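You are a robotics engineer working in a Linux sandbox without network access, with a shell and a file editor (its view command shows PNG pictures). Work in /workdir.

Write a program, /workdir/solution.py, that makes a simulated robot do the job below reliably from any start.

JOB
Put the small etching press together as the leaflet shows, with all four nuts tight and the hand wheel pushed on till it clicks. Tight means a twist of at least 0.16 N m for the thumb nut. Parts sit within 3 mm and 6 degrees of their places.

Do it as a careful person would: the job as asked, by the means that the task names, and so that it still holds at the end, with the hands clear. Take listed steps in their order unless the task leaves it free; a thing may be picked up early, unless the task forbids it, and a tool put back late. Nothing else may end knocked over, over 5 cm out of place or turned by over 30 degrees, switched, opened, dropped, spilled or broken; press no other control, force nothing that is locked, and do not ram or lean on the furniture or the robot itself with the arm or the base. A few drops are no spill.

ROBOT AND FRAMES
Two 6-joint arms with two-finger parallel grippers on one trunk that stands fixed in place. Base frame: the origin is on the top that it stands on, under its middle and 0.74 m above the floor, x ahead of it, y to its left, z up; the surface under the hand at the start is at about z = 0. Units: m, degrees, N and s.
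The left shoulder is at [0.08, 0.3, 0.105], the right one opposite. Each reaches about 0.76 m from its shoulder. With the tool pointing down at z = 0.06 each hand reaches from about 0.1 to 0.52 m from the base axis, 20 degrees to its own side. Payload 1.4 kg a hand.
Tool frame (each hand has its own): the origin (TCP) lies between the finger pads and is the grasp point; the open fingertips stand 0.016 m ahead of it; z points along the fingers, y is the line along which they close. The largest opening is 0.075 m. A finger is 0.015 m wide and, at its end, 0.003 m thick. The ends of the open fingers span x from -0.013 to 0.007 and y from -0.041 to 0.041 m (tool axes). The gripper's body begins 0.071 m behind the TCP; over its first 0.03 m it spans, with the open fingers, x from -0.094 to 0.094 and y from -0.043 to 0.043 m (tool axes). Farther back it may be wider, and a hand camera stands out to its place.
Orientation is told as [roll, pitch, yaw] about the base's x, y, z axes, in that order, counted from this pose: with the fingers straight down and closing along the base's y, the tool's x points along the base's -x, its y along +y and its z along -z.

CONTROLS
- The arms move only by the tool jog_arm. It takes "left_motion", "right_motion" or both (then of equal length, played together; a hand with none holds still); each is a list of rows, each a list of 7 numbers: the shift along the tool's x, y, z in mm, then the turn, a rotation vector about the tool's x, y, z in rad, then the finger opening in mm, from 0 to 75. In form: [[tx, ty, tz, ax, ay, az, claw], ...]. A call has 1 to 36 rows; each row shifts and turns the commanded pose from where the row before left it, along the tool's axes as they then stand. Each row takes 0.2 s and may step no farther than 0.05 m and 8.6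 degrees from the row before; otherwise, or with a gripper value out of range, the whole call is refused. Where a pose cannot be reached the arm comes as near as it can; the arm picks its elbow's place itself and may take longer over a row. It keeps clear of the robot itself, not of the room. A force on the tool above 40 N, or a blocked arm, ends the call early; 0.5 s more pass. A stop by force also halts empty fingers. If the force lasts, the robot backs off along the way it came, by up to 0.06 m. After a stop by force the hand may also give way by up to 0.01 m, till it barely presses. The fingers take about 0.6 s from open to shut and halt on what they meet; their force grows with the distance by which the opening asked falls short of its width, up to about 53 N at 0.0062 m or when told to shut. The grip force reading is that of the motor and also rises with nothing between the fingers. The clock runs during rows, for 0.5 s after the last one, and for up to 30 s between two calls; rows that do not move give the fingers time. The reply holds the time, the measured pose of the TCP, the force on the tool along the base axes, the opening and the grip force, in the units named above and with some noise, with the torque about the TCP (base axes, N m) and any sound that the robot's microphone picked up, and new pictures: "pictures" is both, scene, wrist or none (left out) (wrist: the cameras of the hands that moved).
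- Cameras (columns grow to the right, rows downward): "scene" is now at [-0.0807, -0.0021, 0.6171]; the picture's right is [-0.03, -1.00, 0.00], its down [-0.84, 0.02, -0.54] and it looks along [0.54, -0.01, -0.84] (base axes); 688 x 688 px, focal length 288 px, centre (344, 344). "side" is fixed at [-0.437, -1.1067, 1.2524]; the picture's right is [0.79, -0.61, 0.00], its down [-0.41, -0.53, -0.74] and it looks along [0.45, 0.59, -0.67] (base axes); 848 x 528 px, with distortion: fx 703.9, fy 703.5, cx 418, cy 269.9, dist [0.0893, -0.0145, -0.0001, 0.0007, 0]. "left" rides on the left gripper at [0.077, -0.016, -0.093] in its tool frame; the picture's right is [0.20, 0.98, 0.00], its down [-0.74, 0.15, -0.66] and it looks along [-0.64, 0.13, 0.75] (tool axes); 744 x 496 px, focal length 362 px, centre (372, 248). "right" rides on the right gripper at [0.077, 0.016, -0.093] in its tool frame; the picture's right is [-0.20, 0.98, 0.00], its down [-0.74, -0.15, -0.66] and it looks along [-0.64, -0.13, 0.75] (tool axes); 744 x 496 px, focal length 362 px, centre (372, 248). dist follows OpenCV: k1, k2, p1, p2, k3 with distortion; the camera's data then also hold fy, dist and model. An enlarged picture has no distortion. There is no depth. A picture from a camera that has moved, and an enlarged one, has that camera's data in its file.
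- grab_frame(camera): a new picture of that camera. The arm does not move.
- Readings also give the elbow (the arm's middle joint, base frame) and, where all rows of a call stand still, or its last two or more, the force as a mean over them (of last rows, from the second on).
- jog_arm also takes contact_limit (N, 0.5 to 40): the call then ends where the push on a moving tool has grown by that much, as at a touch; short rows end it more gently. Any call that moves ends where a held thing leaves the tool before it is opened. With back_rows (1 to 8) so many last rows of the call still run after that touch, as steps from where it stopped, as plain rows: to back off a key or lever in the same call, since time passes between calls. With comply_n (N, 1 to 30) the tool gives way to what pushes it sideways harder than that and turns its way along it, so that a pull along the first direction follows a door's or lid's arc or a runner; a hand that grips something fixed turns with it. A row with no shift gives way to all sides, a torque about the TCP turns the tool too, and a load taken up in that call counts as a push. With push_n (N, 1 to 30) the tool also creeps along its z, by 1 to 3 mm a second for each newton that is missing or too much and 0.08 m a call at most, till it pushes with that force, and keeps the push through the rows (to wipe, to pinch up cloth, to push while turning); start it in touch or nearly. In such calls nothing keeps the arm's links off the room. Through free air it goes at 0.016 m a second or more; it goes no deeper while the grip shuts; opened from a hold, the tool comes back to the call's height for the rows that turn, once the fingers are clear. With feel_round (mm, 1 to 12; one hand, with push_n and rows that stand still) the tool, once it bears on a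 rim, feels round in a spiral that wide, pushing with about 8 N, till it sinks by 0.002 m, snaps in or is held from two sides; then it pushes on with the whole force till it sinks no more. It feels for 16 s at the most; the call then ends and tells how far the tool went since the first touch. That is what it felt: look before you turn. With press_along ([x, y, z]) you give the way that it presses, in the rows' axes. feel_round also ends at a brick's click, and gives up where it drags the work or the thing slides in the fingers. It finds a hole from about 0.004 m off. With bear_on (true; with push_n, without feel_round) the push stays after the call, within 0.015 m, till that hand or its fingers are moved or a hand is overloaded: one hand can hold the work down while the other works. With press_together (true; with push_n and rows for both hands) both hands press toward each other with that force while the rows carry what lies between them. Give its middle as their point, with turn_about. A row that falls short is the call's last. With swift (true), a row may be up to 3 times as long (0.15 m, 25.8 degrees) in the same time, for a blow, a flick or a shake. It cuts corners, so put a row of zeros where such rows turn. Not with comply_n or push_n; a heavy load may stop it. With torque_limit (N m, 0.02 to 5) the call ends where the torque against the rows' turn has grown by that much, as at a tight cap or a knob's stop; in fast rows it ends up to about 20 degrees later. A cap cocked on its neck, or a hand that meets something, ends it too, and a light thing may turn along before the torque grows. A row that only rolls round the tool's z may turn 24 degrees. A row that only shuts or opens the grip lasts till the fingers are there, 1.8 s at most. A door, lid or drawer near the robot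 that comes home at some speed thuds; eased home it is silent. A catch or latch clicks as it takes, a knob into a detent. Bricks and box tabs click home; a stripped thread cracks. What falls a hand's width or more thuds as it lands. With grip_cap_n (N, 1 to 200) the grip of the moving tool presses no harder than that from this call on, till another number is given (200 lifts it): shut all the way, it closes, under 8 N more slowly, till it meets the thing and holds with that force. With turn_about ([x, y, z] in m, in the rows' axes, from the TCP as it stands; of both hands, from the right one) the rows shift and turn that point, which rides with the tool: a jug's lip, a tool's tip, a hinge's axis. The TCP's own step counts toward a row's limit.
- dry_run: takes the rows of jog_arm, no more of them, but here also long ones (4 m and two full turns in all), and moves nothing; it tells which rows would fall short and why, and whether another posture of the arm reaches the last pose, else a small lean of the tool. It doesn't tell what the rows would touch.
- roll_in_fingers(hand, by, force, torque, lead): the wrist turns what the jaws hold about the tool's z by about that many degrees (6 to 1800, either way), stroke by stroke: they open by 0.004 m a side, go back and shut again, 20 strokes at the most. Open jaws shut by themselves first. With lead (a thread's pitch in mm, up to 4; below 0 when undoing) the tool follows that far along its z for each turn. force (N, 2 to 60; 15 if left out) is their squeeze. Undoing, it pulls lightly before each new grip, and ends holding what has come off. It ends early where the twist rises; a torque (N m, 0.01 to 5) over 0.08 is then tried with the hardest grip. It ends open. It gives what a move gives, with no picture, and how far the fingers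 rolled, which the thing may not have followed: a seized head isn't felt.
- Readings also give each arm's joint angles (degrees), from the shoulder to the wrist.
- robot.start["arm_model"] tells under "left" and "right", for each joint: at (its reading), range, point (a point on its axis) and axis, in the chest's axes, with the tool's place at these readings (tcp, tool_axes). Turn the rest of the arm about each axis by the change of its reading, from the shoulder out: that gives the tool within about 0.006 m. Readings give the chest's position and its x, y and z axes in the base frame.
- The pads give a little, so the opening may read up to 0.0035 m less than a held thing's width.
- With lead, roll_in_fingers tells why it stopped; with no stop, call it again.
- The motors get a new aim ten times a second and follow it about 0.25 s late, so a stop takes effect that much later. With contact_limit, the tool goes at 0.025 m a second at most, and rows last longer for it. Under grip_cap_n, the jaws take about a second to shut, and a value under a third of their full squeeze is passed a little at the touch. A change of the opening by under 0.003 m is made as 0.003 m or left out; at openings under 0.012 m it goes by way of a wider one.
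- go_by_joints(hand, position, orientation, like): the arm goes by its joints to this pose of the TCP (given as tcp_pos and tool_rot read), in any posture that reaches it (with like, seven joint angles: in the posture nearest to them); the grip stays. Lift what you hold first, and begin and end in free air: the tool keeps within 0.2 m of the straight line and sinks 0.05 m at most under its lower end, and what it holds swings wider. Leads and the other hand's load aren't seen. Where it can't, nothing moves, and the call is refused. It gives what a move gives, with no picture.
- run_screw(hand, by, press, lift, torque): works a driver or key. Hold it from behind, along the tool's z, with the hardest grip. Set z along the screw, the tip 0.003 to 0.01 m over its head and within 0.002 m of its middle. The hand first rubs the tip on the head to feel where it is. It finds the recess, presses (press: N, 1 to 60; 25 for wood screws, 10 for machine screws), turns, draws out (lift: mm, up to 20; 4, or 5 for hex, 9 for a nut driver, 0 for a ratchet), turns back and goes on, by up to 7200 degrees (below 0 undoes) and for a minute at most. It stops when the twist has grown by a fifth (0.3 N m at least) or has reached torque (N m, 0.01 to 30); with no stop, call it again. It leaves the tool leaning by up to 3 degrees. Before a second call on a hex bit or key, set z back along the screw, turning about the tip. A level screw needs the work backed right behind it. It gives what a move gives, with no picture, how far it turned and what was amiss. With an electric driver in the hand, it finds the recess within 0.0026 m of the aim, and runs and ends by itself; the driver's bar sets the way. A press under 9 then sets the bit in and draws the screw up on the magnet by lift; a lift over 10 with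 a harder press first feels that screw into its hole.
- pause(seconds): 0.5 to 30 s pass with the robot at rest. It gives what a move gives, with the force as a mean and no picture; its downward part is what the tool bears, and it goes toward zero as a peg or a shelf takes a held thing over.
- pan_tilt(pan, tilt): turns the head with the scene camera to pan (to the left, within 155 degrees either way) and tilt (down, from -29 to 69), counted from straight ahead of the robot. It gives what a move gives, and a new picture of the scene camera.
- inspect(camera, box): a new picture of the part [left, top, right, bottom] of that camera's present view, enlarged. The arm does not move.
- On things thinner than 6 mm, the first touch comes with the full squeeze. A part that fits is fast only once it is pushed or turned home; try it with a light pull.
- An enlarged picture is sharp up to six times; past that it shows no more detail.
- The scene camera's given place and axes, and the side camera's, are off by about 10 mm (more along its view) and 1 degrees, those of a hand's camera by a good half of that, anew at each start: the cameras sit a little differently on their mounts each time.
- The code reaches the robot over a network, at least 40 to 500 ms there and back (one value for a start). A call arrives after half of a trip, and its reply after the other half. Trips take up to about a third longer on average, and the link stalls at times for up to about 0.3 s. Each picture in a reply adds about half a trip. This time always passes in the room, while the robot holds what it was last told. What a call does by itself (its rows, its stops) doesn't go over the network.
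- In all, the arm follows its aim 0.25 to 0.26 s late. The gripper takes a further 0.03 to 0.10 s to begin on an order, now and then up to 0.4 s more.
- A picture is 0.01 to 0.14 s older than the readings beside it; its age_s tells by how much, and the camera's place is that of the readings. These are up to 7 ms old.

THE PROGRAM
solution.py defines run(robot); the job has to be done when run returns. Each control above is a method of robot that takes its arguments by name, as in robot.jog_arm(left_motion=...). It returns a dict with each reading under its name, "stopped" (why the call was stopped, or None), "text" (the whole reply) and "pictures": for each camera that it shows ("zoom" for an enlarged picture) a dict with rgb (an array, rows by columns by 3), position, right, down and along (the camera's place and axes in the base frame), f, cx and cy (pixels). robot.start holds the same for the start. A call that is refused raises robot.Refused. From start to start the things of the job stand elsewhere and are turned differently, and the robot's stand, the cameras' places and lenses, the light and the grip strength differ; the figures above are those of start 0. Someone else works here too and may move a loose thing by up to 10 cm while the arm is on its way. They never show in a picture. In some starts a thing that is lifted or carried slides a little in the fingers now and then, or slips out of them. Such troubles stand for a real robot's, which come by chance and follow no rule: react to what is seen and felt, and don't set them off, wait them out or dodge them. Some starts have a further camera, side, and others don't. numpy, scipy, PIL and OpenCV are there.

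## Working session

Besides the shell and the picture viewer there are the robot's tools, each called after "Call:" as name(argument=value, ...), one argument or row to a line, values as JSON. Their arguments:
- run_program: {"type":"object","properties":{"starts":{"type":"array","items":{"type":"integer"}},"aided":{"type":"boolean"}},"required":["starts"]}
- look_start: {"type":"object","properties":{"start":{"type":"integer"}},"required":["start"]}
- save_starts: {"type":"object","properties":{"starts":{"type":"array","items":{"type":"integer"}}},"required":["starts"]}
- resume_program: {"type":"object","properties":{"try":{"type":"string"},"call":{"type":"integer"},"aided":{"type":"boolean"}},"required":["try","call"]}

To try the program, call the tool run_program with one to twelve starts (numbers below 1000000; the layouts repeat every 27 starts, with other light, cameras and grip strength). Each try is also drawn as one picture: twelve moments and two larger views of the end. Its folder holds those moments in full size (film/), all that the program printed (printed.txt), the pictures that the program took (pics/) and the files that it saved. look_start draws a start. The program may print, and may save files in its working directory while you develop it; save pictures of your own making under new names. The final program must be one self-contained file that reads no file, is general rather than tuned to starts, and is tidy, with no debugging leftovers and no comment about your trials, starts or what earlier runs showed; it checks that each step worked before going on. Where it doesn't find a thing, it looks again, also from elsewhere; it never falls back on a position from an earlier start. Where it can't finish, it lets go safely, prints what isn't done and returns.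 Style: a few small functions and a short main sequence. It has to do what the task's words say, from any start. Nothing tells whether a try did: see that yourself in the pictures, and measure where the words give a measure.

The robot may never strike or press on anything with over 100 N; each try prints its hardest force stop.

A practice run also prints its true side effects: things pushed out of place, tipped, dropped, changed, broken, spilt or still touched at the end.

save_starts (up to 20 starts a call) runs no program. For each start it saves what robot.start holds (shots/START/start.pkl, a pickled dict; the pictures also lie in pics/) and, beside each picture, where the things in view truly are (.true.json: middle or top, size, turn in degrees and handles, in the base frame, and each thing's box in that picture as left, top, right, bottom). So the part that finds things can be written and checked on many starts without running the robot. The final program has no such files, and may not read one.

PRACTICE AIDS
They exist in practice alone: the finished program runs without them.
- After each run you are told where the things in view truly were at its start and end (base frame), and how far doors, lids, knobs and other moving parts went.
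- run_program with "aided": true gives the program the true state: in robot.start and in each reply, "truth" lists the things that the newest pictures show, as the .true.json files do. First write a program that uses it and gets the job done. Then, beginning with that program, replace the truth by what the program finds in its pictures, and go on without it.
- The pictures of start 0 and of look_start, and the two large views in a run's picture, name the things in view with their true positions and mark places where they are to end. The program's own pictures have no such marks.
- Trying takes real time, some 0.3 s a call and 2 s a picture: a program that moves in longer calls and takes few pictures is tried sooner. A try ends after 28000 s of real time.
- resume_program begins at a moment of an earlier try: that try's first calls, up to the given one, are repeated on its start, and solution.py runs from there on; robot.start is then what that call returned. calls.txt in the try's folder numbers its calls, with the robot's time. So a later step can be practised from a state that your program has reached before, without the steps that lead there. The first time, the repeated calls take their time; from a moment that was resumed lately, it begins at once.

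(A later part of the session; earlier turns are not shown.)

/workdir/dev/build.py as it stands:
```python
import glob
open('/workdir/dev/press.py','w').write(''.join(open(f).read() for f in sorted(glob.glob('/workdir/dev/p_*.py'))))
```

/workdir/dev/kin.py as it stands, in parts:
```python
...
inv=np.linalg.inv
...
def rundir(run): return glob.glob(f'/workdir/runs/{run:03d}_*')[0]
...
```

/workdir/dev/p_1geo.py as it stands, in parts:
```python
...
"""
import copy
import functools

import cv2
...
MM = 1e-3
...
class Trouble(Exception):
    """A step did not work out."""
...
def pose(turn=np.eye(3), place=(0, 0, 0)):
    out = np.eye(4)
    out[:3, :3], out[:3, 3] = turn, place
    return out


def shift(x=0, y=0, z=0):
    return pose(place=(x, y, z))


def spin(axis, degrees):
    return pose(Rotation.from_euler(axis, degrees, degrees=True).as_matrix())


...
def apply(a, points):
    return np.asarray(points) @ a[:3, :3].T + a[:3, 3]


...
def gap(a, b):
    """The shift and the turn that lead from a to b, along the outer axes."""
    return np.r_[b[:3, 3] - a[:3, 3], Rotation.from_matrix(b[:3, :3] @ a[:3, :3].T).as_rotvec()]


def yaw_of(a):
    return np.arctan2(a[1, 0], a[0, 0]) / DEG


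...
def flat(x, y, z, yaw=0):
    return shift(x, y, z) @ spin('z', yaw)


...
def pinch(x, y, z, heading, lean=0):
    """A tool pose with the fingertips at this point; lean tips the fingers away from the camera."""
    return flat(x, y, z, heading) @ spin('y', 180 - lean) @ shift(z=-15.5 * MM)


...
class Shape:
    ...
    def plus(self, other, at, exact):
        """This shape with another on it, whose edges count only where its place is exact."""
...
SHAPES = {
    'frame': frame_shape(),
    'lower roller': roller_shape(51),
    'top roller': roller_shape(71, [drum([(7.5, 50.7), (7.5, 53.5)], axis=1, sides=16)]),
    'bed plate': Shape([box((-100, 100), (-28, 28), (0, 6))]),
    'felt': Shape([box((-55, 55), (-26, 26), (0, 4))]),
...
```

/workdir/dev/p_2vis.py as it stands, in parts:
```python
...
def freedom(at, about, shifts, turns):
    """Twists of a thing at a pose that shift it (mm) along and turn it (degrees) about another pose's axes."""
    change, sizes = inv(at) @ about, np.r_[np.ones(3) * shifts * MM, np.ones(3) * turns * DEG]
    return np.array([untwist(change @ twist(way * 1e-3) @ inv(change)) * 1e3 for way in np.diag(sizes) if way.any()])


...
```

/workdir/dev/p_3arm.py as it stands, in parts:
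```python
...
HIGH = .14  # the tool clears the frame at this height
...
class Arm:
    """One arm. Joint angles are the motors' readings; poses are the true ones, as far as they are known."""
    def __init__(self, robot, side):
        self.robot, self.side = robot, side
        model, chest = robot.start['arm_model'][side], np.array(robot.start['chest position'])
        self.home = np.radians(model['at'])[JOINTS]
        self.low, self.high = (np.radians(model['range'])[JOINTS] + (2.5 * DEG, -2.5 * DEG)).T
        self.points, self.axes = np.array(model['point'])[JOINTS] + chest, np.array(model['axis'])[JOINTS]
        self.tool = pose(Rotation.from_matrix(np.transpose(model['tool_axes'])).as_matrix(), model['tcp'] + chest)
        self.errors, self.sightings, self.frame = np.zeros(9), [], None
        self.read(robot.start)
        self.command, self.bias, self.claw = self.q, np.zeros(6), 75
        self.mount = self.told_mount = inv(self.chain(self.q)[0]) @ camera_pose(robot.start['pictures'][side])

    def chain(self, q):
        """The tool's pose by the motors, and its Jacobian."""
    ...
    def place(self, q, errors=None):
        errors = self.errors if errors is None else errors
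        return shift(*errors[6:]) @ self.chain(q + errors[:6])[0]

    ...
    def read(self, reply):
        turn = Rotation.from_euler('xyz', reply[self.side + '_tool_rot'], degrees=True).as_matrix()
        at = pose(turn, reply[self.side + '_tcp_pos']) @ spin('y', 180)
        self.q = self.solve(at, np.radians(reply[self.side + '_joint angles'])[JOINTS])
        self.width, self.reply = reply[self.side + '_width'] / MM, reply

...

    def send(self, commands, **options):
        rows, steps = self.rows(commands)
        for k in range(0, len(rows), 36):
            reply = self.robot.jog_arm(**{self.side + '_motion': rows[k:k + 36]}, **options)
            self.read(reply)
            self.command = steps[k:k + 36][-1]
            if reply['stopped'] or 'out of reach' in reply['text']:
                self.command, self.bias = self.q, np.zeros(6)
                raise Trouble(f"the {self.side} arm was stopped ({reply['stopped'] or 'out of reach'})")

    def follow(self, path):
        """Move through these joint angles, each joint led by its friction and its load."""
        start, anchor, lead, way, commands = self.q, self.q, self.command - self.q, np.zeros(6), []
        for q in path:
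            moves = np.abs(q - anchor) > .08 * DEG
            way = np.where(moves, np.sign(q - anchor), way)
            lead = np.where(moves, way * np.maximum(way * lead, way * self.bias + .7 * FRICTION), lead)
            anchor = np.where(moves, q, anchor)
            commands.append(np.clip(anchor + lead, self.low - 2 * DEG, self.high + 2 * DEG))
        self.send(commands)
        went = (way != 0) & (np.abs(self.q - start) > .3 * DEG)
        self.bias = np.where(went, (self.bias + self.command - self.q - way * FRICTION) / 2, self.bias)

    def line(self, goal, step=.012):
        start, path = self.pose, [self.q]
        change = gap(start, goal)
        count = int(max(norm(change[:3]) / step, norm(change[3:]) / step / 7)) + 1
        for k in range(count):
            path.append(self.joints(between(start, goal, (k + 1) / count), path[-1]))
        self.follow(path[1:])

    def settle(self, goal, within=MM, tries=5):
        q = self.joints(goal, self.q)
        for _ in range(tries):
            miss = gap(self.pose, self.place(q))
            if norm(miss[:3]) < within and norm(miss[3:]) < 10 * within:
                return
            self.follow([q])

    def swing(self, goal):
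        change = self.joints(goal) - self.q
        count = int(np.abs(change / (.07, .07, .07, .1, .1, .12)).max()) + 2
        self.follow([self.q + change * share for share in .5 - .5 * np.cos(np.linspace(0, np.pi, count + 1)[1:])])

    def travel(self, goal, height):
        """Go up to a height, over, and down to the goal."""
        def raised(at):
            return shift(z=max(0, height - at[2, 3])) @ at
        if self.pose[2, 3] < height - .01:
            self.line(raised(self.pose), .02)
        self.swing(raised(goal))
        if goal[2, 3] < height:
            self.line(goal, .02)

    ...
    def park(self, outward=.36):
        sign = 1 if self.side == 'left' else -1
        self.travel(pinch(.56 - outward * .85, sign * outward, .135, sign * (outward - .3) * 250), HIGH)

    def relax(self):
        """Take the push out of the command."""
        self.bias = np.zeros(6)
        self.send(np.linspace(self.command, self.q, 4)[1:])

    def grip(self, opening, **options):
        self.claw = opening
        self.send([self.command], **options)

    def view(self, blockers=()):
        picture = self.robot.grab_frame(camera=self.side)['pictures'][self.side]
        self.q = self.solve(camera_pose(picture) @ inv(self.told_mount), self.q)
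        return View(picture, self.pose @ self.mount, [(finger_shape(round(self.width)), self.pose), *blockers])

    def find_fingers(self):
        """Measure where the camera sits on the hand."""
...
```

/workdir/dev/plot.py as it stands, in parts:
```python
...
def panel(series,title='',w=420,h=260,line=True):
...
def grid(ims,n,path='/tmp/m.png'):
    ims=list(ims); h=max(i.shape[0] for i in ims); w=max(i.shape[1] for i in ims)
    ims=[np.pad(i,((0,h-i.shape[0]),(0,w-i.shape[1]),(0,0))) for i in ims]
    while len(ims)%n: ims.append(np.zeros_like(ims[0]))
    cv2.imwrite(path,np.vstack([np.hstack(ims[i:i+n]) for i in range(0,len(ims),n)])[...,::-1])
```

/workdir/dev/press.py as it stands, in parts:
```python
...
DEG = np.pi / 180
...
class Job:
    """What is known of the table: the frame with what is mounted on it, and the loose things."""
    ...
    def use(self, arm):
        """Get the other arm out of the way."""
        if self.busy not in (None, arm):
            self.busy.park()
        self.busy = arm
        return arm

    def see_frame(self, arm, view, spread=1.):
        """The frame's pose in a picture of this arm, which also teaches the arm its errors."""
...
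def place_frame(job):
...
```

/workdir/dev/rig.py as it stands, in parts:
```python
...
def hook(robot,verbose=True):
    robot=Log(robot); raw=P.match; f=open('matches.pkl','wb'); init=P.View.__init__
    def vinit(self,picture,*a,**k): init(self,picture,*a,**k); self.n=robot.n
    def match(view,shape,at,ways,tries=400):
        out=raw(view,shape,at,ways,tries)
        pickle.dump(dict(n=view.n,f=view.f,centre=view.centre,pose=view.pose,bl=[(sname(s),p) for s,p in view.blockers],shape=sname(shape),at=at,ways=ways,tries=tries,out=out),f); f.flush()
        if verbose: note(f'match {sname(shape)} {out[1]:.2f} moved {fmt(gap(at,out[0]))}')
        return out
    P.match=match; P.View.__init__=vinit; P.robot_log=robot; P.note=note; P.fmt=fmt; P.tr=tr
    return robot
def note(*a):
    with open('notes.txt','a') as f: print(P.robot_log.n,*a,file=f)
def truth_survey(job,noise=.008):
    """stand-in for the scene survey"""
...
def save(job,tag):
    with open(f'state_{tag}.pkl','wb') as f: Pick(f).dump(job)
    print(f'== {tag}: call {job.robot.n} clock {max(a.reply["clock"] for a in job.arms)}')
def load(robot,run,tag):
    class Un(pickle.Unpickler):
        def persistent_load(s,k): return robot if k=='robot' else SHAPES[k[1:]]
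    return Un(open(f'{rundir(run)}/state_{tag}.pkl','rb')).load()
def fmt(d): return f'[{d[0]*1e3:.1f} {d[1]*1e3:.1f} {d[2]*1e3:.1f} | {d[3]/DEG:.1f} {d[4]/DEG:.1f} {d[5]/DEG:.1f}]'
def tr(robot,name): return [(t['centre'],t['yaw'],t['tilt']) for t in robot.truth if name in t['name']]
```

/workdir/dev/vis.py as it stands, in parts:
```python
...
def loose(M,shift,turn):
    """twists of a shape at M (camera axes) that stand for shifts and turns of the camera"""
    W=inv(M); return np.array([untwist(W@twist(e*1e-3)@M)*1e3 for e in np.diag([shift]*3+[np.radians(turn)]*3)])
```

View /tmp/m.png

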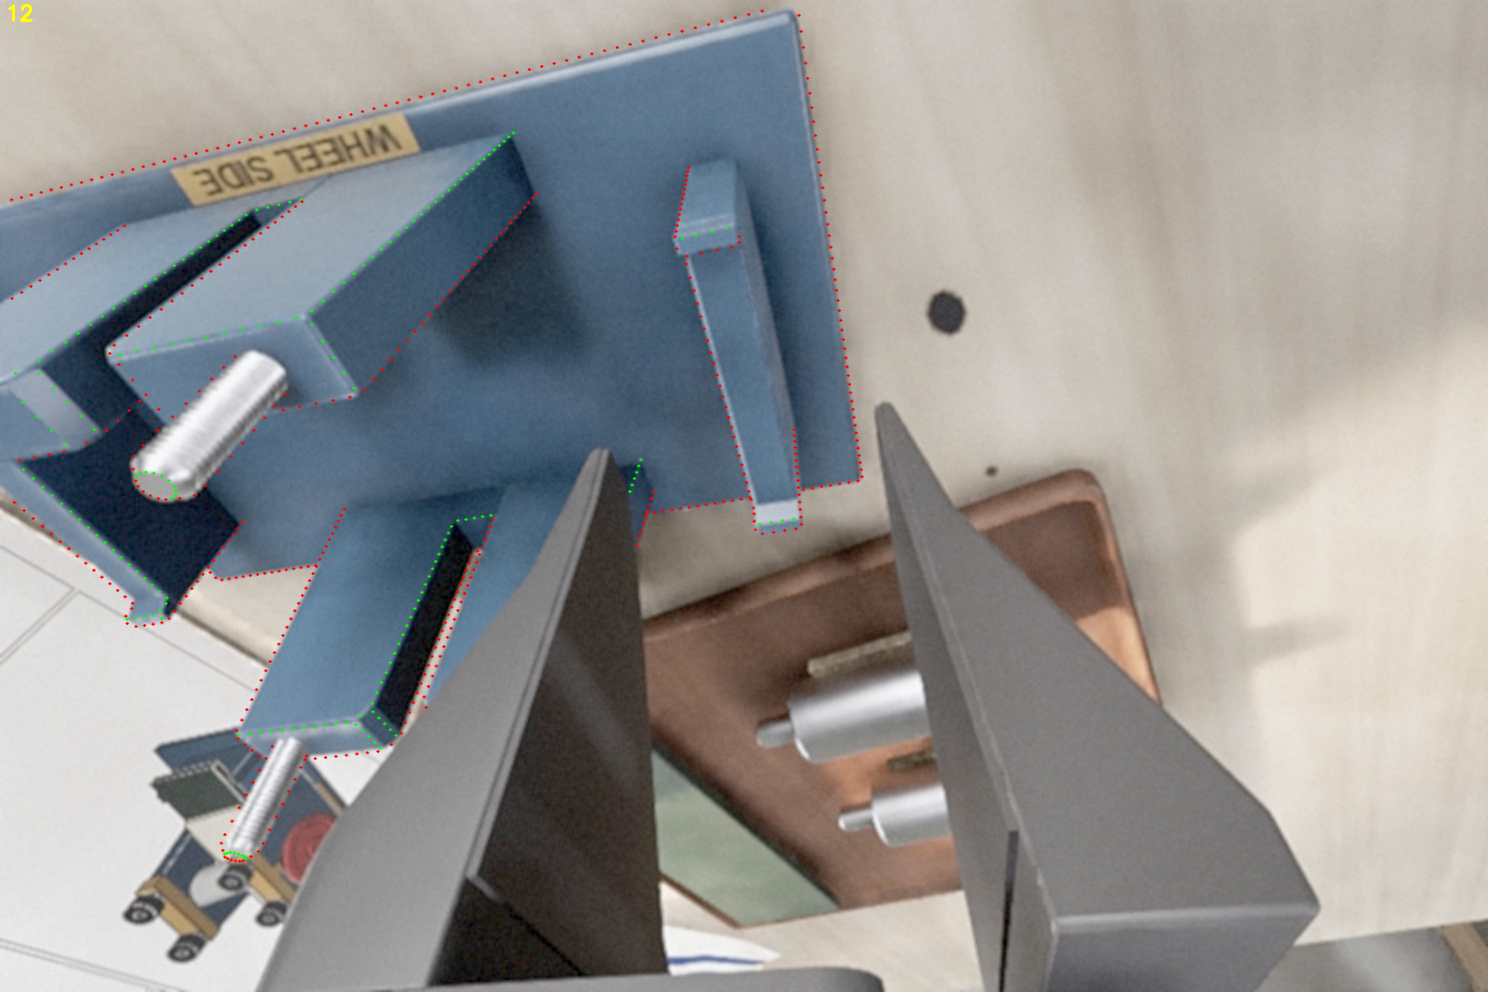

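```bash
cd /workdir/dev; python3 - <<'E'
s=open('p_3arm.py').read()
a=s.index("    def send(self"); b=s.index("    def follow(self")
s=s[:a]+'''    def send(self, commands, **options):
        rows, steps = self.rows(commands)
        for k in range(0, len(rows), 36):
            reply = self.robot.jog_arm(**{self.side + '_motion': rows[k:k + 36]}, **options)
            self.read(reply)
            self.command = steps[k:k + 36][-1]
            if reply['stopped'] or 'out of reach' in reply['text']:
                self.lose_track()
                raise Trouble(f"the {self.side} arm was stopped ({reply['stopped'] or 'out of reach'})")

    def lose_track(self):
        self.command, self.bias, self.adrift = self.q, np.zeros(6), True

    def reset(self):
        """In free air: make sure of the command, which the robot changes by itself at a stop or a release."""
        if self.adrift:
            at = self.chain(self.command)[0] @ spin('y', 180)
            self.read(self.robot.go_by_joints(
                hand=self.side, position=at[:3, 3].tolist(), like=self.reply[self.side + '_joint angles'],
                orientation=Rotation.from_matrix(at[:3, :3]).as_euler('xyz', degrees=True).tolist()))
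            self.adrift = False

'''+s[b:]
a=s.index("    def grip(self"); b=s.index("    def view(self")
s=s[:a]+'''    def grip(self, opening, force=200):
        self.claw, self.adrift = opening, self.adrift or self.claw == 0
        with contextlib.suppress(Trouble):
            self.send([self.command], grip_cap_n=force)

'''+s[b:]
s=s.replace('''        self.swing(raised(goal))
''','''        self.reset()
        self.swing(raised(goal))
''')
s=s.replace("self.command, self.bias, self.claw = self.q, np.zeros(6), 75","self.command, self.bias, self.claw, self.adrift = self.q, np.zeros(6), 75, False")
s=s.replace('''        self.bias = np.zeros(6)
        self.send(np.linspace(self.command, self.q, 4)[1:])
''','''        self.bias = np.zeros(6)
        for _ in range(2):
            self.send(np.linspace(self.command, self.q, 3)[1:])
''')
s=s.replace('''        if goal[2, 3] < height:
            self.line(goal, .02)''','''        if goal[2, 3] < height - MM:
            self.line(goal, .02)''')
open('p_3arm.py','w').write(s)
s=open('p_1geo.py').read()
s=s.replace("import copy\nimport functools\n","import contextlib\nimport copy\nimport functools\nfrom typing import NamedTuple\n")
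open('p_1geo.py','w').write(s)
s=open('rig.py').read()
s=s.replace("    P.match=match;","""    follow=P.Arm.follow
    def fol(self,path):
        try: follow(self,path)
        finally: note('   follow miss',fmt(gap(self.place(path[-1]),self.pose)),'dq',np.degrees(self.q-path[-1]).round(2),'bias',np.degrees(self.bias).round(1))
    P.Arm.follow=fol
    P.match=match;""")
open('rig.py','w').write(s)
E
cat > p_6part.py <<'E'
# ---------------------------------------------------------------- parts that are laid in

class Part(NamedTuple):
    name: str
    side: str
    seat: np.ndarray  # in the frame
    grip: np.ndarray  # in the part
    width: float
    force: float
    heights: tuple  # over the seat: where it clears the frame, then where it is aimed

    @property
    def shape(self):
        return SHAPES[self.name]


PARTS = [
    Part('lower roller', 'left', shift(z=.024), pinch(0, 0, -.005, -90, 18), 28, 200, (.1, .069)),
    Part('bed plate', 'left', shift(z=.038), pinch(.054, 0, .0005, 0, 8), 56, 200, (.075, .03, .008)),
    Part('felt', 'right', shift(z=.044), pinch(.047, 0, -.001, 0), 52, 12, (.068, .025, .006)),
    Part('top roller', 'left', shift(z=.062), pinch(0, 0, -.005, -90, 18), 28, 200, (.062, .031)),
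    *[Part('bearing bar', 'right', shift(0, y, .0775), pinch(0, 0, .002, 0, 8), 16, 200, (.04, .025)) for y in (.0408, -.0408)],
]


def see_lying(arm, shape, at, spread):
    view = arm.view()
    ways = np.vstack([freedom(at, at, (6, 6, 2), (0, 0, 4)), freedom(at, view.pose, 2, .7)]) * spread
    seen, score = match(view, shape, at, ways, int(300 * spread ** 2) + 100)
    if score < .45:
        raise Trouble('it is not where it was')
    return seen


def see_held(arm, view, shape, held):
    at = arm.pose @ held
    seen, score = match(view, shape, at, freedom(at, arm.pose, (2, .4, 2), (.7, 4, .7)), 200)
    if score < .3:
        raise Trouble('it is not seen in the fingers')
    return inv(arm.pose) @ seen


def take(job, arm, part, at):
    """Pick a part up; gives its pose in the tool."""
    job.use(arm).grip(min(part.width + 18, 75))
    arm.travel(shift(z=.06) @ at @ part.grip, HIGH)
    at = see_lying(arm, part.shape, at, 2)
    arm.line(shift(z=.02) @ at @ part.grip)
    at = see_lying(arm, part.shape, at, .5)
    arm.line(at @ part.grip, .006)
    arm.settle(at @ part.grip, 1.5 * MM)
    held = inv(arm.pose) @ at
    arm.grip(0, part.force)
    if abs(arm.width - part.width) > 4:
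        raise Trouble('it is not in the fingers')
    arm.line(shift(z=.03) @ arm.pose)
    return see_held(arm, arm.view(), part.shape, inv(part.grip) @ shift(held[0, 3] * 0))


def aim(job, arm, part, held, height, within):
    """Bring the held part to a height over its seat, by sight."""
    for _ in range(6):
        view = arm.view()
        held = see_held(arm, view, part.shape, held)
        view.blockers.append((part.shape, arm.pose @ held))
        goal = job.see_frame(arm, view) @ shift(z=height) @ part.seat
        miss = gap(arm.pose @ held, goal)
        note('AIM', part.name, height, fmt(miss), 'held', fmt(gap(inv(part.grip), held)))
        if norm(miss / (1, 1, 3, 30, 30, 15)) < within:
            break
        arm.settle(goal @ inv(held), within * .6, 3)
    return held


def lay_in(job, arm, part, held):
    def over(height):
        return (job.frame if arm.frame is None else arm.frame) @ shift(z=height) @ part.seat @ inv(held)
    arm.travel(over(part.heights[0]), over(part.heights[0])[2, 3])
    for height in part.heights:
        if height < part.heights[0]:
            arm.line(over(height), .008)
        held = aim(job, arm, part, held, height, (.8 if height == part.heights[-1] else 3) * MM)
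    arm.line(over(-.5 * MM), .005)
    note('LOW', fmt(gap(over(0), arm.pose)))
    arm.settle(over(-.5 * MM), 1.5 * MM, 2)
    note('LOW', fmt(gap(over(0), arm.pose)))
    arm.view()
    arm.grip(part.width + 9)
    arm.line(over(part.heights[0]))


def check_seat(job, arm, part):
    """How far the part lies from its seat."""
    view = arm.view()
    frame = job.see_frame(arm, view)
    view.blockers.append((job.built, frame))
    seat = frame @ part.seat
    seen, score = match(view, part.shape, seat, freedom(seat, seat, (3, 2, 1.5), (1, 1, 2)))
    return inv(frame) @ seen, score


def mount(job, part):
    arm = getattr(job, part.side)
    held = take(job, arm, part, job.loose[part.name].pop(0))
    lay_in(job, arm, part, held)
    at, score = check_seat(job, arm, part)
    note('SEAT', part.name, fmt(gap(part.seat, at)), score)
    job.built = job.built.plus(part.shape, at, False)


def calibrate(job, arm):
    """Look at the frame from a few postures."""
    job.use(arm).grip(75)
    sign = 1 if arm.side == 'left' else -1
    for heading, lean in ((-80 * sign, 15), (0, 8)):
        arm.travel(job.frame @ flat(0, 0, 0, heading) @ pinch(.025, 0, .13, 0, lean), HIGH)
        job.see_frame(arm, arm.view(), 2)
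        note('CAL', np.degrees(arm.errors[:6]).round(1), arm.errors[6:] * 1e3)


E
python3 - <<'E'
s=open('/workdir/dev/p_6part.py').read()
s=s.replace("inv(part.grip) @ shift(held[0, 3] * 0))","held)")
s=s.replace("    held = inv(arm.pose) @ at\n","    held = inv(part.grip) @ shift(*apply(inv(part.grip), apply(inv(at), arm.pose[:3, 3])) * 0)\n")
s=s.replace("    held = inv(part.grip) @ shift(*apply(inv(part.grip), apply(inv(at), arm.pose[:3, 3])) * 0)\n","    held = shift(*(inv(at @ part.grip) @ arm.pose)[:3, 3] * (-1, 0, -1)) @ inv(part.grip)\n")
open('/workdir/dev/p_6part.py','w').write(s)
E
python3 build.py
cat > ../solution.py <<'E'
import sys; sys.path.insert(0,'/workdir/dev')
from rig import *
def run(robot):
    robot=hook(robot); job=Job(robot); truth_survey(job)
    for arm in job.arms:
        arm.park(); print(arm.find_fingers())
    place_frame(job)
    print(job.frame[:2,3],yaw_of(job.frame),tr(robot,'press frame'))
    calibrate(job,job.right); calibrate(job,job.left)
    save(job,'frame')
    for k,part in enumerate(PARTS):
        mount(job,part); print(tr(robot,part.name),tr(robot,'press frame')); save(job,f'p{k}')
E
```

```text
(no output)
```

Call:
run_program(
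  starts=[3],
  aided=true,
)

```text
start 3: the program ran to its end; ended at 420 s after 368 calls; force stops 1, the hardest at 40 N; side effects: none; picture: runs/010_start3/film.png
truly, at the start (base frame, m): press frame middle [0.38, 0.016, 0.05], turned -17.0 degrees; lower roller middle [0.324, 0.181, 0.019], turned -91.0 degrees; bed plate middle [0.445, 0.249, 0.016], turned -91.0 degrees; felt pad middle [0.295, -0.24, 0.015], turned -90.0 degrees; top roller middle [0.316, 0.256, 0.019], turned -91.0 degrees; bearing bar middle [0.375, -0.22, 0.016], turned -90.0 degrees; bearing bar middle [0.44, -0.22, 0.016], turned -90.0 degrees; thumb nut middle [0.239, -0.479, 0.007], turned 70.0 degrees; thumb nut middle [0.359, -0.416, 0.009], turned -20.0 degrees; thumb nut middle [0.226, -0.4, 0.007], turned -119.0 degrees; thumb nut middle [0.362, -0.301, 0.012], turned -78.0 degrees; hand wheel middle [0.3, -0.36, 0.02], turned -90.0 degrees; roller tray middle [0.37, 0.25, 0.007], turned -91.0 degrees; fittings tray middle [0.365, -0.28, 0.008], turned -90.0 degrees; yellow t-shirt middle [0.603, -0.421, 0.032], its own corners (two of the hem, then the upper outer ends) [[0.524, -0.425, 0.001], [0.596, -0.417, 0.001], [0.652, -0.519, 0.001], [0.548, -0.344, 0.001]], the middle of its top edge [0.687, -0.443, 0.005], 21% lying open; fern print tea towel middle [0.614, 0.422, 0.029], its own corners [[0.506, 0.454, 0.001], [0.582, 0.358, 0.001], [0.649, 0.361, 0.001], [0.599, 0.512, 0.001]], 22% lying open
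truly, at the end (base frame, m): press frame middle [0.194, -0.021, 0.05], turned -178.0 degrees; lower roller middle [0.194, -0.021, 0.025], turned -178.0 degrees; bed plate middle [0.194, -0.022, 0.042], turned -178.0 degrees; felt pad middle [0.192, -0.027, 0.047], turned -178.0 degrees; top roller middle [0.195, -0.012, 0.062], turned -178.0 degrees; bearing bar middle [0.193, 0.02, 0.078], turned -177.0 degrees; bearing bar middle [0.196, -0.062, 0.078], turned -178.0 degrees; thumb nut middle [0.239, -0.479, 0.007], turned 70.0 degrees; thumb nut middle [0.359, -0.416, 0.009], turned -20.0 degrees; thumb nut middle [0.226, -0.4, 0.007], turned -119.0 degrees; thumb nut middle [0.362, -0.301, 0.012], turned -78.0 degrees; hand wheel middle [0.3, -0.36, 0.02], turned -90.0 degrees; roller tray middle [0.37, 0.25, 0.007], turned -91.0 degrees; fittings tray middle [0.365, -0.28, 0.008], turned -90.0 degrees; fern print tea towel middle [0.614, 0.422, 0.029], its own corners [[0.506, 0.454, 0.001], [0.582, 0.358, 0.001], [0.649, 0.361, 0.001], [0.599, 0.512, 0.001]], 22% lying open; press leaflet middle [0.62, 0.02, 0.133], turned -90.0 degrees
True
True
[ 0.19912997 -0.01687576] 4.044341686535173 [([0.194, -0.021, 0.05], -178.0, 0)]
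== frame: call 91 clock 117.2
[([0.194, -0.021, 0.025], -178.0, 90)] [([0.194, -0.021, 0.05], -178.0, 0)]
== p0: call 145 clock 171.9
[([0.193, -0.02, 0.042], -178.0, 0)] [([0.194, -0.021, 0.05], -178.0, 0)]
== p1: call 194 clock 226.7
[([0.191, -0.024, 0.047], -178.0, 0)] [([0.194, -0.021, 0.05], -178.0, 0)]
== p2: call 232 clock 273.8
[([0.196, -0.012, 0.083], -177.0, 79)] [([0.194, -0.021, 0.05], -178.0, 0)]
== p3: call 284 clock 328.3
[([0.193, 0.02, 0.078], -177.0, 0), ([0.44, -0.22, 0.016], -90.0, 0)] [([0.194, -0.021, 0.05], -178.0, 0)]
== p4: call 332 clock 380.4
[([0.193, 0.02, 0.078], -177.0, 0), ([0.196, -0.062, 0.078], -178.0, 0)] [([0.194, -0.021, 0.05], -178.0, 0)]
== p5: call 368 clock 419.9
```

```bash
cd /workdir/dev; grep -v follow ../runs/010_start3/notes.txt | awk '$1>=80' | grep -v "match \(lower\|top\|bed\|felt\|bearing\).*0\.[89]" | cut -c1-150 | head -150
```

```text
83 match frame 0.86 moved [0.6 4.5 0.3 | 1.1 -0.1 -0.2]
83 CAL [ 0.   0.   0.1  0.1 -1.7 -2. ] [ 0.          0.         -1.17305678]
85 match frame 0.86 moved [-4.1 -8.1 -0.7 | -1.2 0.1 -0.1]
85 CAL [ 0.   0.1  0.  -0.5 -1.7  0.4] [ 0.          0.         -0.46264696]
89 match frame 0.89 moved [-2.0 -12.1 6.2 | -1.9 -0.5 -3.0]
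89 CAL [-0.   0.4  0.3  1.3  0.3 -0.1] [ 0.          0.         -2.51754466]
91 match frame 0.86 moved [0.4 3.7 -1.7 | 0.5 -0.0 0.4]
91 CAL [-0.   0.2  0.3  1.2  0.2  0.4] [ 0.          0.         -2.43451059]
106 match lower roller 0.78 moved [-2.0 0.1 0.7 | -0.0 -0.2 0.6]
109 match lower roller 0.78 moved [-0.1 0.2 0.0 | 0.1 0.0 -0.1]
109 match frame 0.84 moved [-1.2 -5.4 1.4 | -0.8 0.2 -0.6]
109 AIM lower roller 0.1 [-3.1 -8.9 5.2 | -2.4 -0.4 -1.1] held [-2.7 -0.1 -2.6 | -0.1 -0.1 -0.4]
113 match frame 0.89 moved [3.7 2.3 0.6 | 0.2 -0.1 0.7]
113 AIM lower roller 0.1 [2.0 1.3 3.5 | -0.8 -0.2 1.0] held [-2.8 -0.3 -1.7 | 0.1 0.7 -0.2]
115 match lower roller 0.69 moved [0.1 0.4 0.4 | -0.2 -0.0 0.2]
115 match frame 0.85 moved [-0.2 -1.7 -0.2 | -0.4 -0.2 0.2]
115 AIM lower roller 0.069 [-0.2 -4.8 -5.0 | -0.7 -0.4 0.1] held [-2.5 -0.2 -2.2 | -0.0 0.4 -0.3]
119 match lower roller 0.77 moved [0.1 0.4 0.6 | -0.5 -0.1 0.4]
119 match frame 0.82 moved [-2.2 0.6 -0.8 | 0.3 0.0 -0.6]
119 AIM lower roller 0.069 [-2.7 -0.2 -2.2 | 0.9 0.2 -0.6] held [-2.3 -0.1 -2.9 | -0.2 -0.1 -0.7]
123 match lower roller 0.74 moved [-0.1 -0.1 -0.2 | 0.2 0.0 -0.2]
123 match frame 0.83 moved [-0.3 -0.4 0.1 | -0.1 0.0 0.2]
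123 AIM lower roller 0.069 [-1.3 -1.3 0.7 | -0.4 0.1 0.3] held [-2.3 -0.1 -2.7 | -0.1 0.1 -0.5]
127 match lower roller 0.74 moved [-0.1 -0.1 -0.3 | 0.5 0.0 -0.2]
127 match frame 0.82 moved [-0.2 -0.7 0.7 | -0.3 0.1 -0.1]
127 AIM lower roller 0.069 [0.1 -1.3 2.6 | -1.0 -0.2 0.1] held [-2.3 -0.2 -2.4 | -0.0 0.6 -0.3]
131 match lower roller 0.75 moved [-0.0 0.0 0.0 | -0.1 -0.0 -0.0]
131 match frame 0.84 moved [1.7 0.6 0.1 | 0.0 0.1 0.5]
131 AIM lower roller 0.069 [1.1 -0.4 0.9 | 0.3 -0.0 0.5] held [-2.3 -0.3 -2.4 | -0.0 0.5 -0.3]
135 match lower roller 0.77 moved [0.0 -0.2 -0.0 | -0.2 -0.0 0.0]
135 match frame 0.84 moved [-0.4 0.9 -0.9 | 0.2 -0.0 -0.2]
135 AIM lower roller 0.069 [-0.5 0.9 -1.3 | 0.8 0.0 -0.1] held [-2.4 -0.2 -2.3 | -0.0 0.4 -0.3]
139 LOW [-1.6 0.4 8.2 | -0.1 0.1 -0.1]
141 LOW [-1.5 -0.3 6.6 | -0.8 -0.0 -0.1]
145 match frame 0.83 moved [0.7 2.5 0.1 | 0.6 0.1 0.2]
145 SEAT lower roller [-0.2 -0.3 0.8 | 0.2 0.1 -0.5] 0.9710144927536232
165 match shape10 0.92 moved [-4.0 -1.8 -0.1 | 0.0 -0.2 -1.2]
165 AIM bed plate 0.075 [-2.6 -5.4 2.0 | -1.0 -0.6 -1.5] held [1.7 0.2 -1.0 | -0.6 0.2 0.1]
168 match shape10 0.88 moved [0.3 -0.8 -0.2 | -0.2 -0.0 0.3]
168 AIM bed plate 0.075 [0.7 -1.2 -0.2 | -0.3 0.0 0.8] held [1.8 0.2 -1.1 | -0.6 0.2 0.1]
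170 match shape10 0.79 moved [0.8 0.5 -0.7 | 0.0 -0.1 0.5]
170 AIM bed plate 0.03 [0.8 0.9 1.6 | 0.3 -0.1 0.4] held [1.9 0.2 -1.2 | -0.6 0.2 0.1]
172 match shape10 0.77 moved [1.4 -0.2 -0.9 | -0.0 -0.4 0.0]
172 AIM bed plate 0.008 [1.9 -0.9 -3.4 | 0.1 -0.1 0.2] held [1.9 0.2 -1.0 | -0.6 0.1 0.1]
176 match shape10 0.75 moved [-1.0 1.9 0.0 | 0.4 0.2 -0.1]
176 AIM bed plate 0.008 [-1.8 1.4 1.1 | 0.3 0.2 -0.3] held [1.9 0.2 -1.1 | -0.6 0.2 0.1]
180 match shape10 0.74 moved [-1.0 -2.0 0.9 | -0.2 -0.0 -0.2]
180 AIM bed plate 0.008 [0.4 -3.3 3.9 | -0.7 -0.4 0.0] held [1.8 0.2 -1.0 | -0.6 0.2 0.1]
184 match shape10 0.75 moved [1.2 1.4 -0.6 | 0.1 -0.1 0.0]
184 AIM bed plate 0.008 [1.9 -2.7 2.7 | -0.6 -0.2 0.1] held [1.9 0.2 -0.9 | -0.6 0.0 0.1]
188 match shape10 0.74 moved [-0.2 -0.0 -0.6 | 0.1 0.2 0.2]
188 AIM bed plate 0.008 [-0.1 -0.4 0.5 | -0.0 0.2 0.2] held [1.9 0.2 -0.9 | -0.6 0.1 0.1]
189 LOW [-1.3 1.0 3.0 | -0.0 0.1 -0.2]
190 LOW [0.1 0.1 0.8 | 0.1 -0.0 0.1]
194 match shape10 0.73 moved [-0.2 2.4 1.1 | 0.3 0.2 -0.2]
194 SEAT bed plate [-0.8 0.4 -0.7 | -0.2 0.3 0.2] 0.991869918699187
201 match felt 1.00 moved [11.5 1.5 -1.4 | 0.1 -0.2 1.8]
203 match felt 1.00 moved [0.1 -1.6 -0.5 | -0.1 0.0 -0.3]
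210 match shape14 0.77 moved [-3.9 0.0 0.3 | -0.1 0.4 0.1]
210 AIM felt 0.068 [-2.9 1.7 1.4 | -0.1 2.9 0.1] held [-0.5 0.8 2.5 | -0.3 -3.0 0.9]
214 match shape14 0.76 moved [2.3 0.2 -0.3 | 0.2 -0.1 -0.1]
214 AIM felt 0.068 [1.0 0.4 0.0 | 0.2 -0.1 -0.0] held [-0.5 0.7 2.6 | -0.3 -3.2 0.8]
216 match shape14 0.77 moved [0.4 0.3 -0.6 | 0.1 -0.1 0.2]
216 AIM felt 0.025 [0.0 0.4 -2.1 | 0.0 0.2 0.1] held [-1.0 0.6 2.5 | -0.3 -3.4 0.8]
218 match shape14 0.75 moved [-0.2 0.9 0.4 | 0.1 0.0 -0.2]
218 AIM felt 0.006 [-1.3 2.2 -0.6 | -0.1 -0.0 -0.0] held [-1.4 0.6 2.8 | -0.4 -3.3 0.7]
222 match shape14 0.75 moved [-3.0 -0.4 1.1 | -0.2 0.3 0.4]
222 AIM felt 0.006 [-2.5 -0.2 2.0 | -0.1 0.1 0.7] held [-1.6 0.6 3.0 | -0.4 -3.2 0.7]
225 match shape14 0.73 moved [0.2 -1.0 -0.4 | -0.1 -0.0 0.2]
225 AIM felt 0.006 [-0.1 -0.3 -0.0 | 0.0 0.1 -0.0] held [-1.5 0.6 2.9 | -0.4 -3.3 0.7]
226 LOW [-1.6 -1.1 1.5 | -0.3 0.2 0.2]
228 LOW [-0.3 -1.5 1.4 | -0.3 0.2 -0.2]
232 match shape14 0.81 moved [0.6 -2.7 0.3 | -0.1 0.2 -0.4]
232 match felt 1.00 moved [-2.9 -3.1 -0.5 | 0.0 -0.1 -0.3]
232 SEAT felt [-3.0 -3.0 -0.5 | 0.0 -0.1 -0.3] 1.0
246 match top roller 0.74 moved [0.6 0.1 0.1 | 0.0 1.1 0.3]
249 match top roller 0.68 moved [-0.2 1.2 -0.6 | 2.2 0.1 0.2]
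249 match shape16 0.77 moved [-0.4 -2.9 1.5 | -0.8 0.7 -0.4]
249 AIM top roller 0.062 [1.4 -10.6 5.3 | -4.4 0.1 -0.8] held [1.9 -0.0 -0.1 | -0.2 3.3 -0.5]
252 match top roller 0.66 moved [0.1 -1.4 0.4 | -2.0 -0.1 -0.3]
252 match shape16 0.78 moved [2.6 -0.6 0.7 | -0.4 -0.1 0.5]
252 AIM top roller 0.062 [0.6 2.3 -0.4 | 2.0 0.2 0.8] held [0.4 0.1 0.1 | -0.1 1.3 -0.2]
254 match shape16 0.75 moved [-0.5 0.2 -1.5 | 0.4 -0.2 -0.1]
254 AIM top roller 0.031 [1.9 -1.6 -5.5 | 0.2 -0.4 0.5] held [1.2 -0.1 -0.7 | -0.0 2.1 -0.3]
258 match top roller 0.69 moved [0.0 -0.0 0.2 | -0.3 -0.0 -0.1]
258 match shape16 0.72 moved [0.0 0.8 0.7 | -0.1 0.1 -0.0]
258 AIM top roller 0.031 [-1.7 0.6 2.0 | 0.2 0.2 0.2] held [1.1 -0.1 -0.9 | -0.0 1.8 -0.3]
262 match top roller 0.73 moved [0.0 0.1 0.0 | 0.1 0.0 0.1]
262 match shape16 0.75 moved [0.5 -0.1 0.5 | 0.0 0.0 0.2]
262 AIM top roller 0.031 [-1.1 -1.3 -0.1 | 0.1 0.1 0.0] held [1.1 -0.1 -1.0 | -0.0 1.9 -0.3]
266 match top roller 0.68 moved [0.0 -0.1 0.0 | -0.1 -0.0 0.1]
266 match shape16 0.77 moved [-2.7 -1.2 -1.4 | -0.0 -0.2 -0.1]
266 AIM top roller 0.031 [-4.4 -2.2 -1.9 | 0.1 0.1 0.1] held [1.1 -0.0 -1.0 | -0.0 1.8 -0.4]
270 match top roller 0.71 moved [-0.1 -0.0 -0.0 | 0.0 0.0 -0.1]
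270 match shape16 0.62 moved [2.9 1.3 0.5 | 0.0 -0.3 0.1]
270 AIM top roller 0.031 [-0.2 0.4 2.0 | -0.0 -0.3 0.0] held [1.0 -0.1 -0.9 | 0.0 1.8 -0.3]
274 match top roller 0.69 moved [0.0 0.0 -0.0 | -0.0 -0.0 -0.0]
274 match shape16 0.75 moved [0.6 0.3 1.4 | -0.1 0.2 0.1]
274 AIM top roller 0.031 [-1.0 -1.2 2.1 | -0.2 0.2 -0.1] held [1.1 -0.1 -0.9 | 0.0 1.8 -0.3]
278 LOW [-3.3 -3.6 13.9 | -1.4 0.8 -0.0]
280 LOW [-2.2 -2.8 12.2 | -1.9 0.2 0.1]
284 match shape16 0.67 moved [-0.7 2.2 -1.1 | 0.5 0.2 -0.2]
284 match top roller 0.39 moved [1.0 -2.8 1.0 | 0.3 -0.0 -1.8]
284 SEAT top roller [0.9 -2.8 1.0 | 0.3 -0.0 -1.8] 0.38854805725971364
301 match shape19 0.78 moved [1.1 4.2 -0.6 | 0.2 -0.4 0.2]
301 AIM bearing bar 0.04 [2.0 9.4 -4.0 | 0.8 -0.6 1.1] held [2.8 0.0 -1.8 | 0.1 1.6 0.5]
303 match shape19 0.81 moved [0.4 1.1 0.2 | 0.2 -0.2 0.3]
303 AIM bearing bar 0.04 [0.4 2.2 0.7 | 0.6 -0.5 0.7] held [2.7 -0.0 -1.7 | 0.3 1.6 0.5]
305 match shape19 0.79 moved [0.2 0.6 0.1 | 0.2 -0.0 -0.0]
305 AIM bearing bar 0.025 [1.0 1.3 2.8 | 0.5 0.3 -0.3] held [3.0 0.0 -1.4 | 0.1 1.0 0.4]
309 match shape19 0.80 moved [-0.7 -1.6 0.4 | -0.1 0.4 -0.5]
309 AIM bearing bar 0.025 [-0.1 -0.4 1.1 | 0.1 0.9 -0.4] held [2.4 -0.2 -0.8 | 0.1 0.5 0.2]
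313 match shape19 0.79 moved [1.6 -0.2 -0.7 | -0.1 -0.1 -0.0]
313 AIM bearing bar 0.025 [-0.5 1.0 -0.7 | -0.3 0.4 0.1] held [2.2 -0.1 -0.7 | -0.2 0.1 0.1]
317 match shape19 0.79 moved [-1.4 -0.4 -0.1 | -0.1 0.2 0.2]
317 AIM bearing bar 0.025 [-0.7 1.0 1.2 | 0.2 -0.0 0.2] held [2.3 -0.0 -0.9 | -0.4 0.2 0.2]
321 match shape19 0.81 moved [-0.3 1.4 0.7 | 0.2 -0.3 0.1]
321 AIM bearing bar 0.025 [-0.7 1.1 1.0 | 0.1 -0.1 0.1] held [2.3 -0.0 -0.9 | -0.6 0.2 0.2]
325 match shape19 0.84 moved [-0.2 -0.4 0.0 | -0.0 0.0 0.0]
325 AIM bearing bar 0.025 [0.4 -0.2 0.7 | -0.0 -0.0 0.3] held [2.3 -0.1 -0.7 | -0.6 0.2 0.2]
326 LOW [-0.7 1.1 20.2 | 1.7 -0.7 0.2]
328 LOW [-1.1 -0.0 14.1 | 1.6 -0.6 0.3]
332 match shape19 0.73 moved [-0.6 -3.0 -0.1 | -0.9 -0.0 -0.0]
332 SEAT bearing bar [0.9 -0.2 0.1 | 0.4 0.5 0.4] 0.839572192513369
346 match shape21 0.86 moved [1.5 3.0 0.5 | 0.9 -0.2 -0.2]
346 AIM bearing bar 0.04 [3.7 4.1 -0.8 | 1.3 -1.4 -0.1] held [0.8 -0.0 -0.2 | -0.3 -0.3 -0.2]
348 match shape21 0.79 moved [0.0 0.1 -0.1 | -0.1 -0.0 0.2]
348 AIM bearing bar 0.04 [0.4 0.5 -0.6 | -0.0 -0.4 0.5] held [1.0 0.0 -0.4 | -0.5 -0.1 -0.1]
350 match shape21 0.79 moved [0.4 0.7 0.3 | 0.2 -0.2 0.2]
350 AIM bearing bar 0.025 [0.7 0.9 -0.4 | -0.0 -0.1 0.1] held [0.9 0.0 -0.3 | -0.7 -0.2 -0.2]
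354 match shape21 0.80 moved [-1.7 -1.3 -0.2 | -0.1 0.5 -0.4]
354 AIM bearing bar 0.025 [-1.0 -0.3 1.5 | 0.2 0.1 -0.0] held [0.9 -0.1 0.2 | -0.6 0.2 -0.1]
358 match shape21 0.81 moved [0.0 0.5 -0.3 | 0.0 0.0 0.0]
358 AIM bearing bar 0.025 [0.0 0.7 0.0 | -0.1 0.0 0.4] held [0.9 -0.0 0.1 | -0.8 0.2 -0.1]
362 match shape21 0.80 moved [0.1 -0.3 -0.1 | -0.0 -0.0 0.0]
362 AIM bearing bar 0.025 [-0.3 0.1 0.1 | 0.0 0.1 0.2] held [0.8 -0.1 0.2 | -0.8 0.1 -0.0]
363 LOW [1.1 0.2 2.7 | 0.3 -0.3 0.1]
364 LOW [-0.1 0.9 -0.1 | 0.3 -0.3 0.0]
368 match shape21 0.67 moved [-0.2 -1.7 -0.1 | -0.3 0.1 -0.1]
368 SEAT bearing bar [0.2 -0.1 -0.6 | 0.1 0.5 -0.3] 0.8890649762282092
```

```bash
cd /workdir
cat > solution.py <<'E'
import sys; sys.path.insert(0,'/workdir/dev')
from rig import *
def run(robot):
    robot=hook(robot,False); job=load(robot,10,'frame'); arm=job.left; out=[]
    def look(tag):
        v=arm.view(); g=arm.frame
        seen,s=P.match(v,SHAPES['frame'],g,np.vstack([freedom(g,g,3,1),freedom(g,v.pose,2,1)]),150)
        out.append((tag,arm.command.copy(),arm.q.copy(),inv(arm.pose)@seen,s)); pickle.dump(out,open('sys.pkl','wb'))
    arm.travel(job.frame@pinch(0,0,.115,-90,18),HIGH); job.see_frame(arm,arm.view()); save(job,'sys')
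    for j,a in enumerate((1.2,2.1,2.1,3,3,3)):
        c0=arm.command.copy(); c0[j]=arm.q[j]
        for d in list(range(1,7))+list(range(5,-7,-1))+list(range(-5,7)):
            c=c0.copy(); c[j]+=d*a/6*DEG; arm.send([c]); look(j)
        arm.send([c0])
E
```

```text
(no output)
```

Call:
resume_program(
  try="010_start3",
  call=91,
)

```text
start 3: the program ran to its end; ended at 356 s after 369 calls; force stops 0; side effects: none; picture: runs/011_start3/film.png
truly, at the start (base frame, m): press frame middle [0.38, 0.016, 0.05], turned -17.0 degrees; lower roller middle [0.324, 0.181, 0.019], turned -91.0 degrees; bed plate middle [0.445, 0.249, 0.016], turned -91.0 degrees; felt pad middle [0.295, -0.24, 0.015], turned -90.0 degrees; top roller middle [0.316, 0.256, 0.019], turned -91.0 degrees; bearing bar middle [0.375, -0.22, 0.016], turned -90.0 degrees; bearing bar middle [0.44, -0.22, 0.016], turned -90.0 degrees; thumb nut middle [0.239, -0.479, 0.007], turned 70.0 degrees; thumb nut middle [0.359, -0.416, 0.009], turned -20.0 degrees; thumb nut middle [0.226, -0.4, 0.007], turned -119.0 degrees; thumb nut middle [0.362, -0.301, 0.012], turned -78.0 degrees; hand wheel middle [0.3, -0.36, 0.02], turned -90.0 degrees; roller tray middle [0.37, 0.25, 0.007], turned -91.0 degrees; fittings tray middle [0.365, -0.28, 0.008], turned -90.0 degrees; yellow t-shirt middle [0.603, -0.421, 0.032], its own corners (two of the hem, then the upper outer ends) [[0.524, -0.425, 0.001], [0.596, -0.417, 0.001], [0.652, -0.519, 0.001], [0.548, -0.344, 0.001]], the middle of its top edge [0.687, -0.443, 0.005], 21% lying open; fern print tea towel middle [0.614, 0.422, 0.029], its own corners [[0.506, 0.454, 0.001], [0.582, 0.358, 0.001], [0.649, 0.361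, 0.001], [0.599, 0.512, 0.001]], 22% lying open
truly, at the end (base frame, m): press frame middle [0.194, -0.021, 0.05], turned -178.0 degrees; lower roller middle [0.324, 0.181, 0.019], turned -91.0 degrees; bed plate middle [0.445, 0.249, 0.016], turned -91.0 degrees; felt pad middle [0.295, -0.24, 0.015], turned -90.0 degrees; top roller middle [0.316, 0.256, 0.019], turned -91.0 degrees; bearing bar middle [0.375, -0.22, 0.016], turned -90.0 degrees; bearing bar middle [0.44, -0.22, 0.016], turned -90.0 degrees; thumb nut middle [0.239, -0.479, 0.007], turned 70.0 degrees; thumb nut middle [0.359, -0.416, 0.009], turned -20.0 degrees; thumb nut middle [0.226, -0.4, 0.007], turned -119.0 degrees; thumb nut middle [0.362, -0.301, 0.012], turned -78.0 degrees; hand wheel middle [0.3, -0.36, 0.02], turned -90.0 degrees; fittings tray middle [0.365, -0.28, 0.008], turned -90.0 degrees; roller tray middle [0.37, 0.25, 0.007], turned -91.0 degrees; yellow t-shirt middle [0.603, -0.421, 0.032], its own corners (two of the hem, then the upper outer ends) [[0.524, -0.425, 0.001], [0.596, -0.417, 0.001], [0.652, -0.519, 0.001], [0.548, -0.344, 0.001]], the middle of its top edge [0.687, -0.443, 0.005], 21% lying open; press leaflet middle [0.62, 0.02, 0.133], turned -90.0 degrees
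== sys: call 3 clock 122.8
```

```bash
cd /workdir/dev; ls ../runs/011_start3; cat > s1.py <<'E'
from rig import *; from plot import *
run=int(sys.argv[1]); D=pickle.load(open(rundir(run)+'/sys.pkl','rb'))
job=load(None,run,'sys'); arm=job.left if len(sys.argv)<3 else job.right
F=arm.frame; A=[];B=[]
for j in range(6):
    d=[x for x in D if x[0]==j]; c=np.array([x[1] for x in d]); q=np.array([x[2] for x in d])
    P_=[F@inv(x[3]) for x in d]; J=arm.chain(q[0]+arm.errors[:6])[1]; w=np.array([1,1,1,.15,.15,.15])
    g=np.array([gap(P_[0],p) for p in P_]); dq=q-q[0]; oth=dq.copy(); oth[:,j]=0
    v=((g-oth@J.T)*w)@(J[:,j]*w)/np.sum((J[:,j]*w)**2)
    A.append(panel([(np.degrees(c[:,j]-q[0,j]),np.degrees(dq[:,j])),(np.degrees(c[:,j]-q[0,j]),np.degrees(v))],f'j{j+1} q(red), seen(green) vs cmd'))
    B.append(panel([(np.degrees(dq[:,j]),np.degrees(v-dq[:,j]))],f'j{j+1} seen-q vs q'))
    print(j,'others moved',np.degrees(np.ptp(oth,axis=0)).round(2),'rest mm',(1e3*np.std((g-oth@J.T-v[:,None]*J[:,j]),axis=0)).round(2))
grid(A[:3]+B[:3]+A[3:]+B[3:],3)
E
python3 s1.py 11
```

```text
__pycache__
calls.txt
film
film.png
im
log.pkl
matches.pkl
notes.txt
pics
press.py
printed.txt
shapes
solution.py
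state_sys.pkl
sys.pkl
0 others moved [0.   0.51 0.62 0.39 0.08 0.19] rest mm [0.06 0.13 0.12 0.56 0.46 0.52]
1 others moved [0.32 0.   0.25 0.2  0.16 0.14] rest mm [0.22 0.15 0.05 0.71 0.33 0.52]
2 others moved [0.19 0.31 0.   0.19 0.11 0.09] rest mm [0.25 0.11 0.07 0.56 0.28 0.73]
3 others moved [0.23 0.23 0.76 0.   0.09 0.09] rest mm [0.32 0.12 0.19 0.61 0.47 1.02]
4 others moved [0.19 0.18 0.51 0.5  0.   0.1 ] rest mm [0.14 0.11 0.13 0.61 0.95 0.57]
5 others moved [0.21 0.22 0.26 0.14 0.2  0.  ] rest mm [0.33 0.19 0.13 0.5  0.45 0.69]
```

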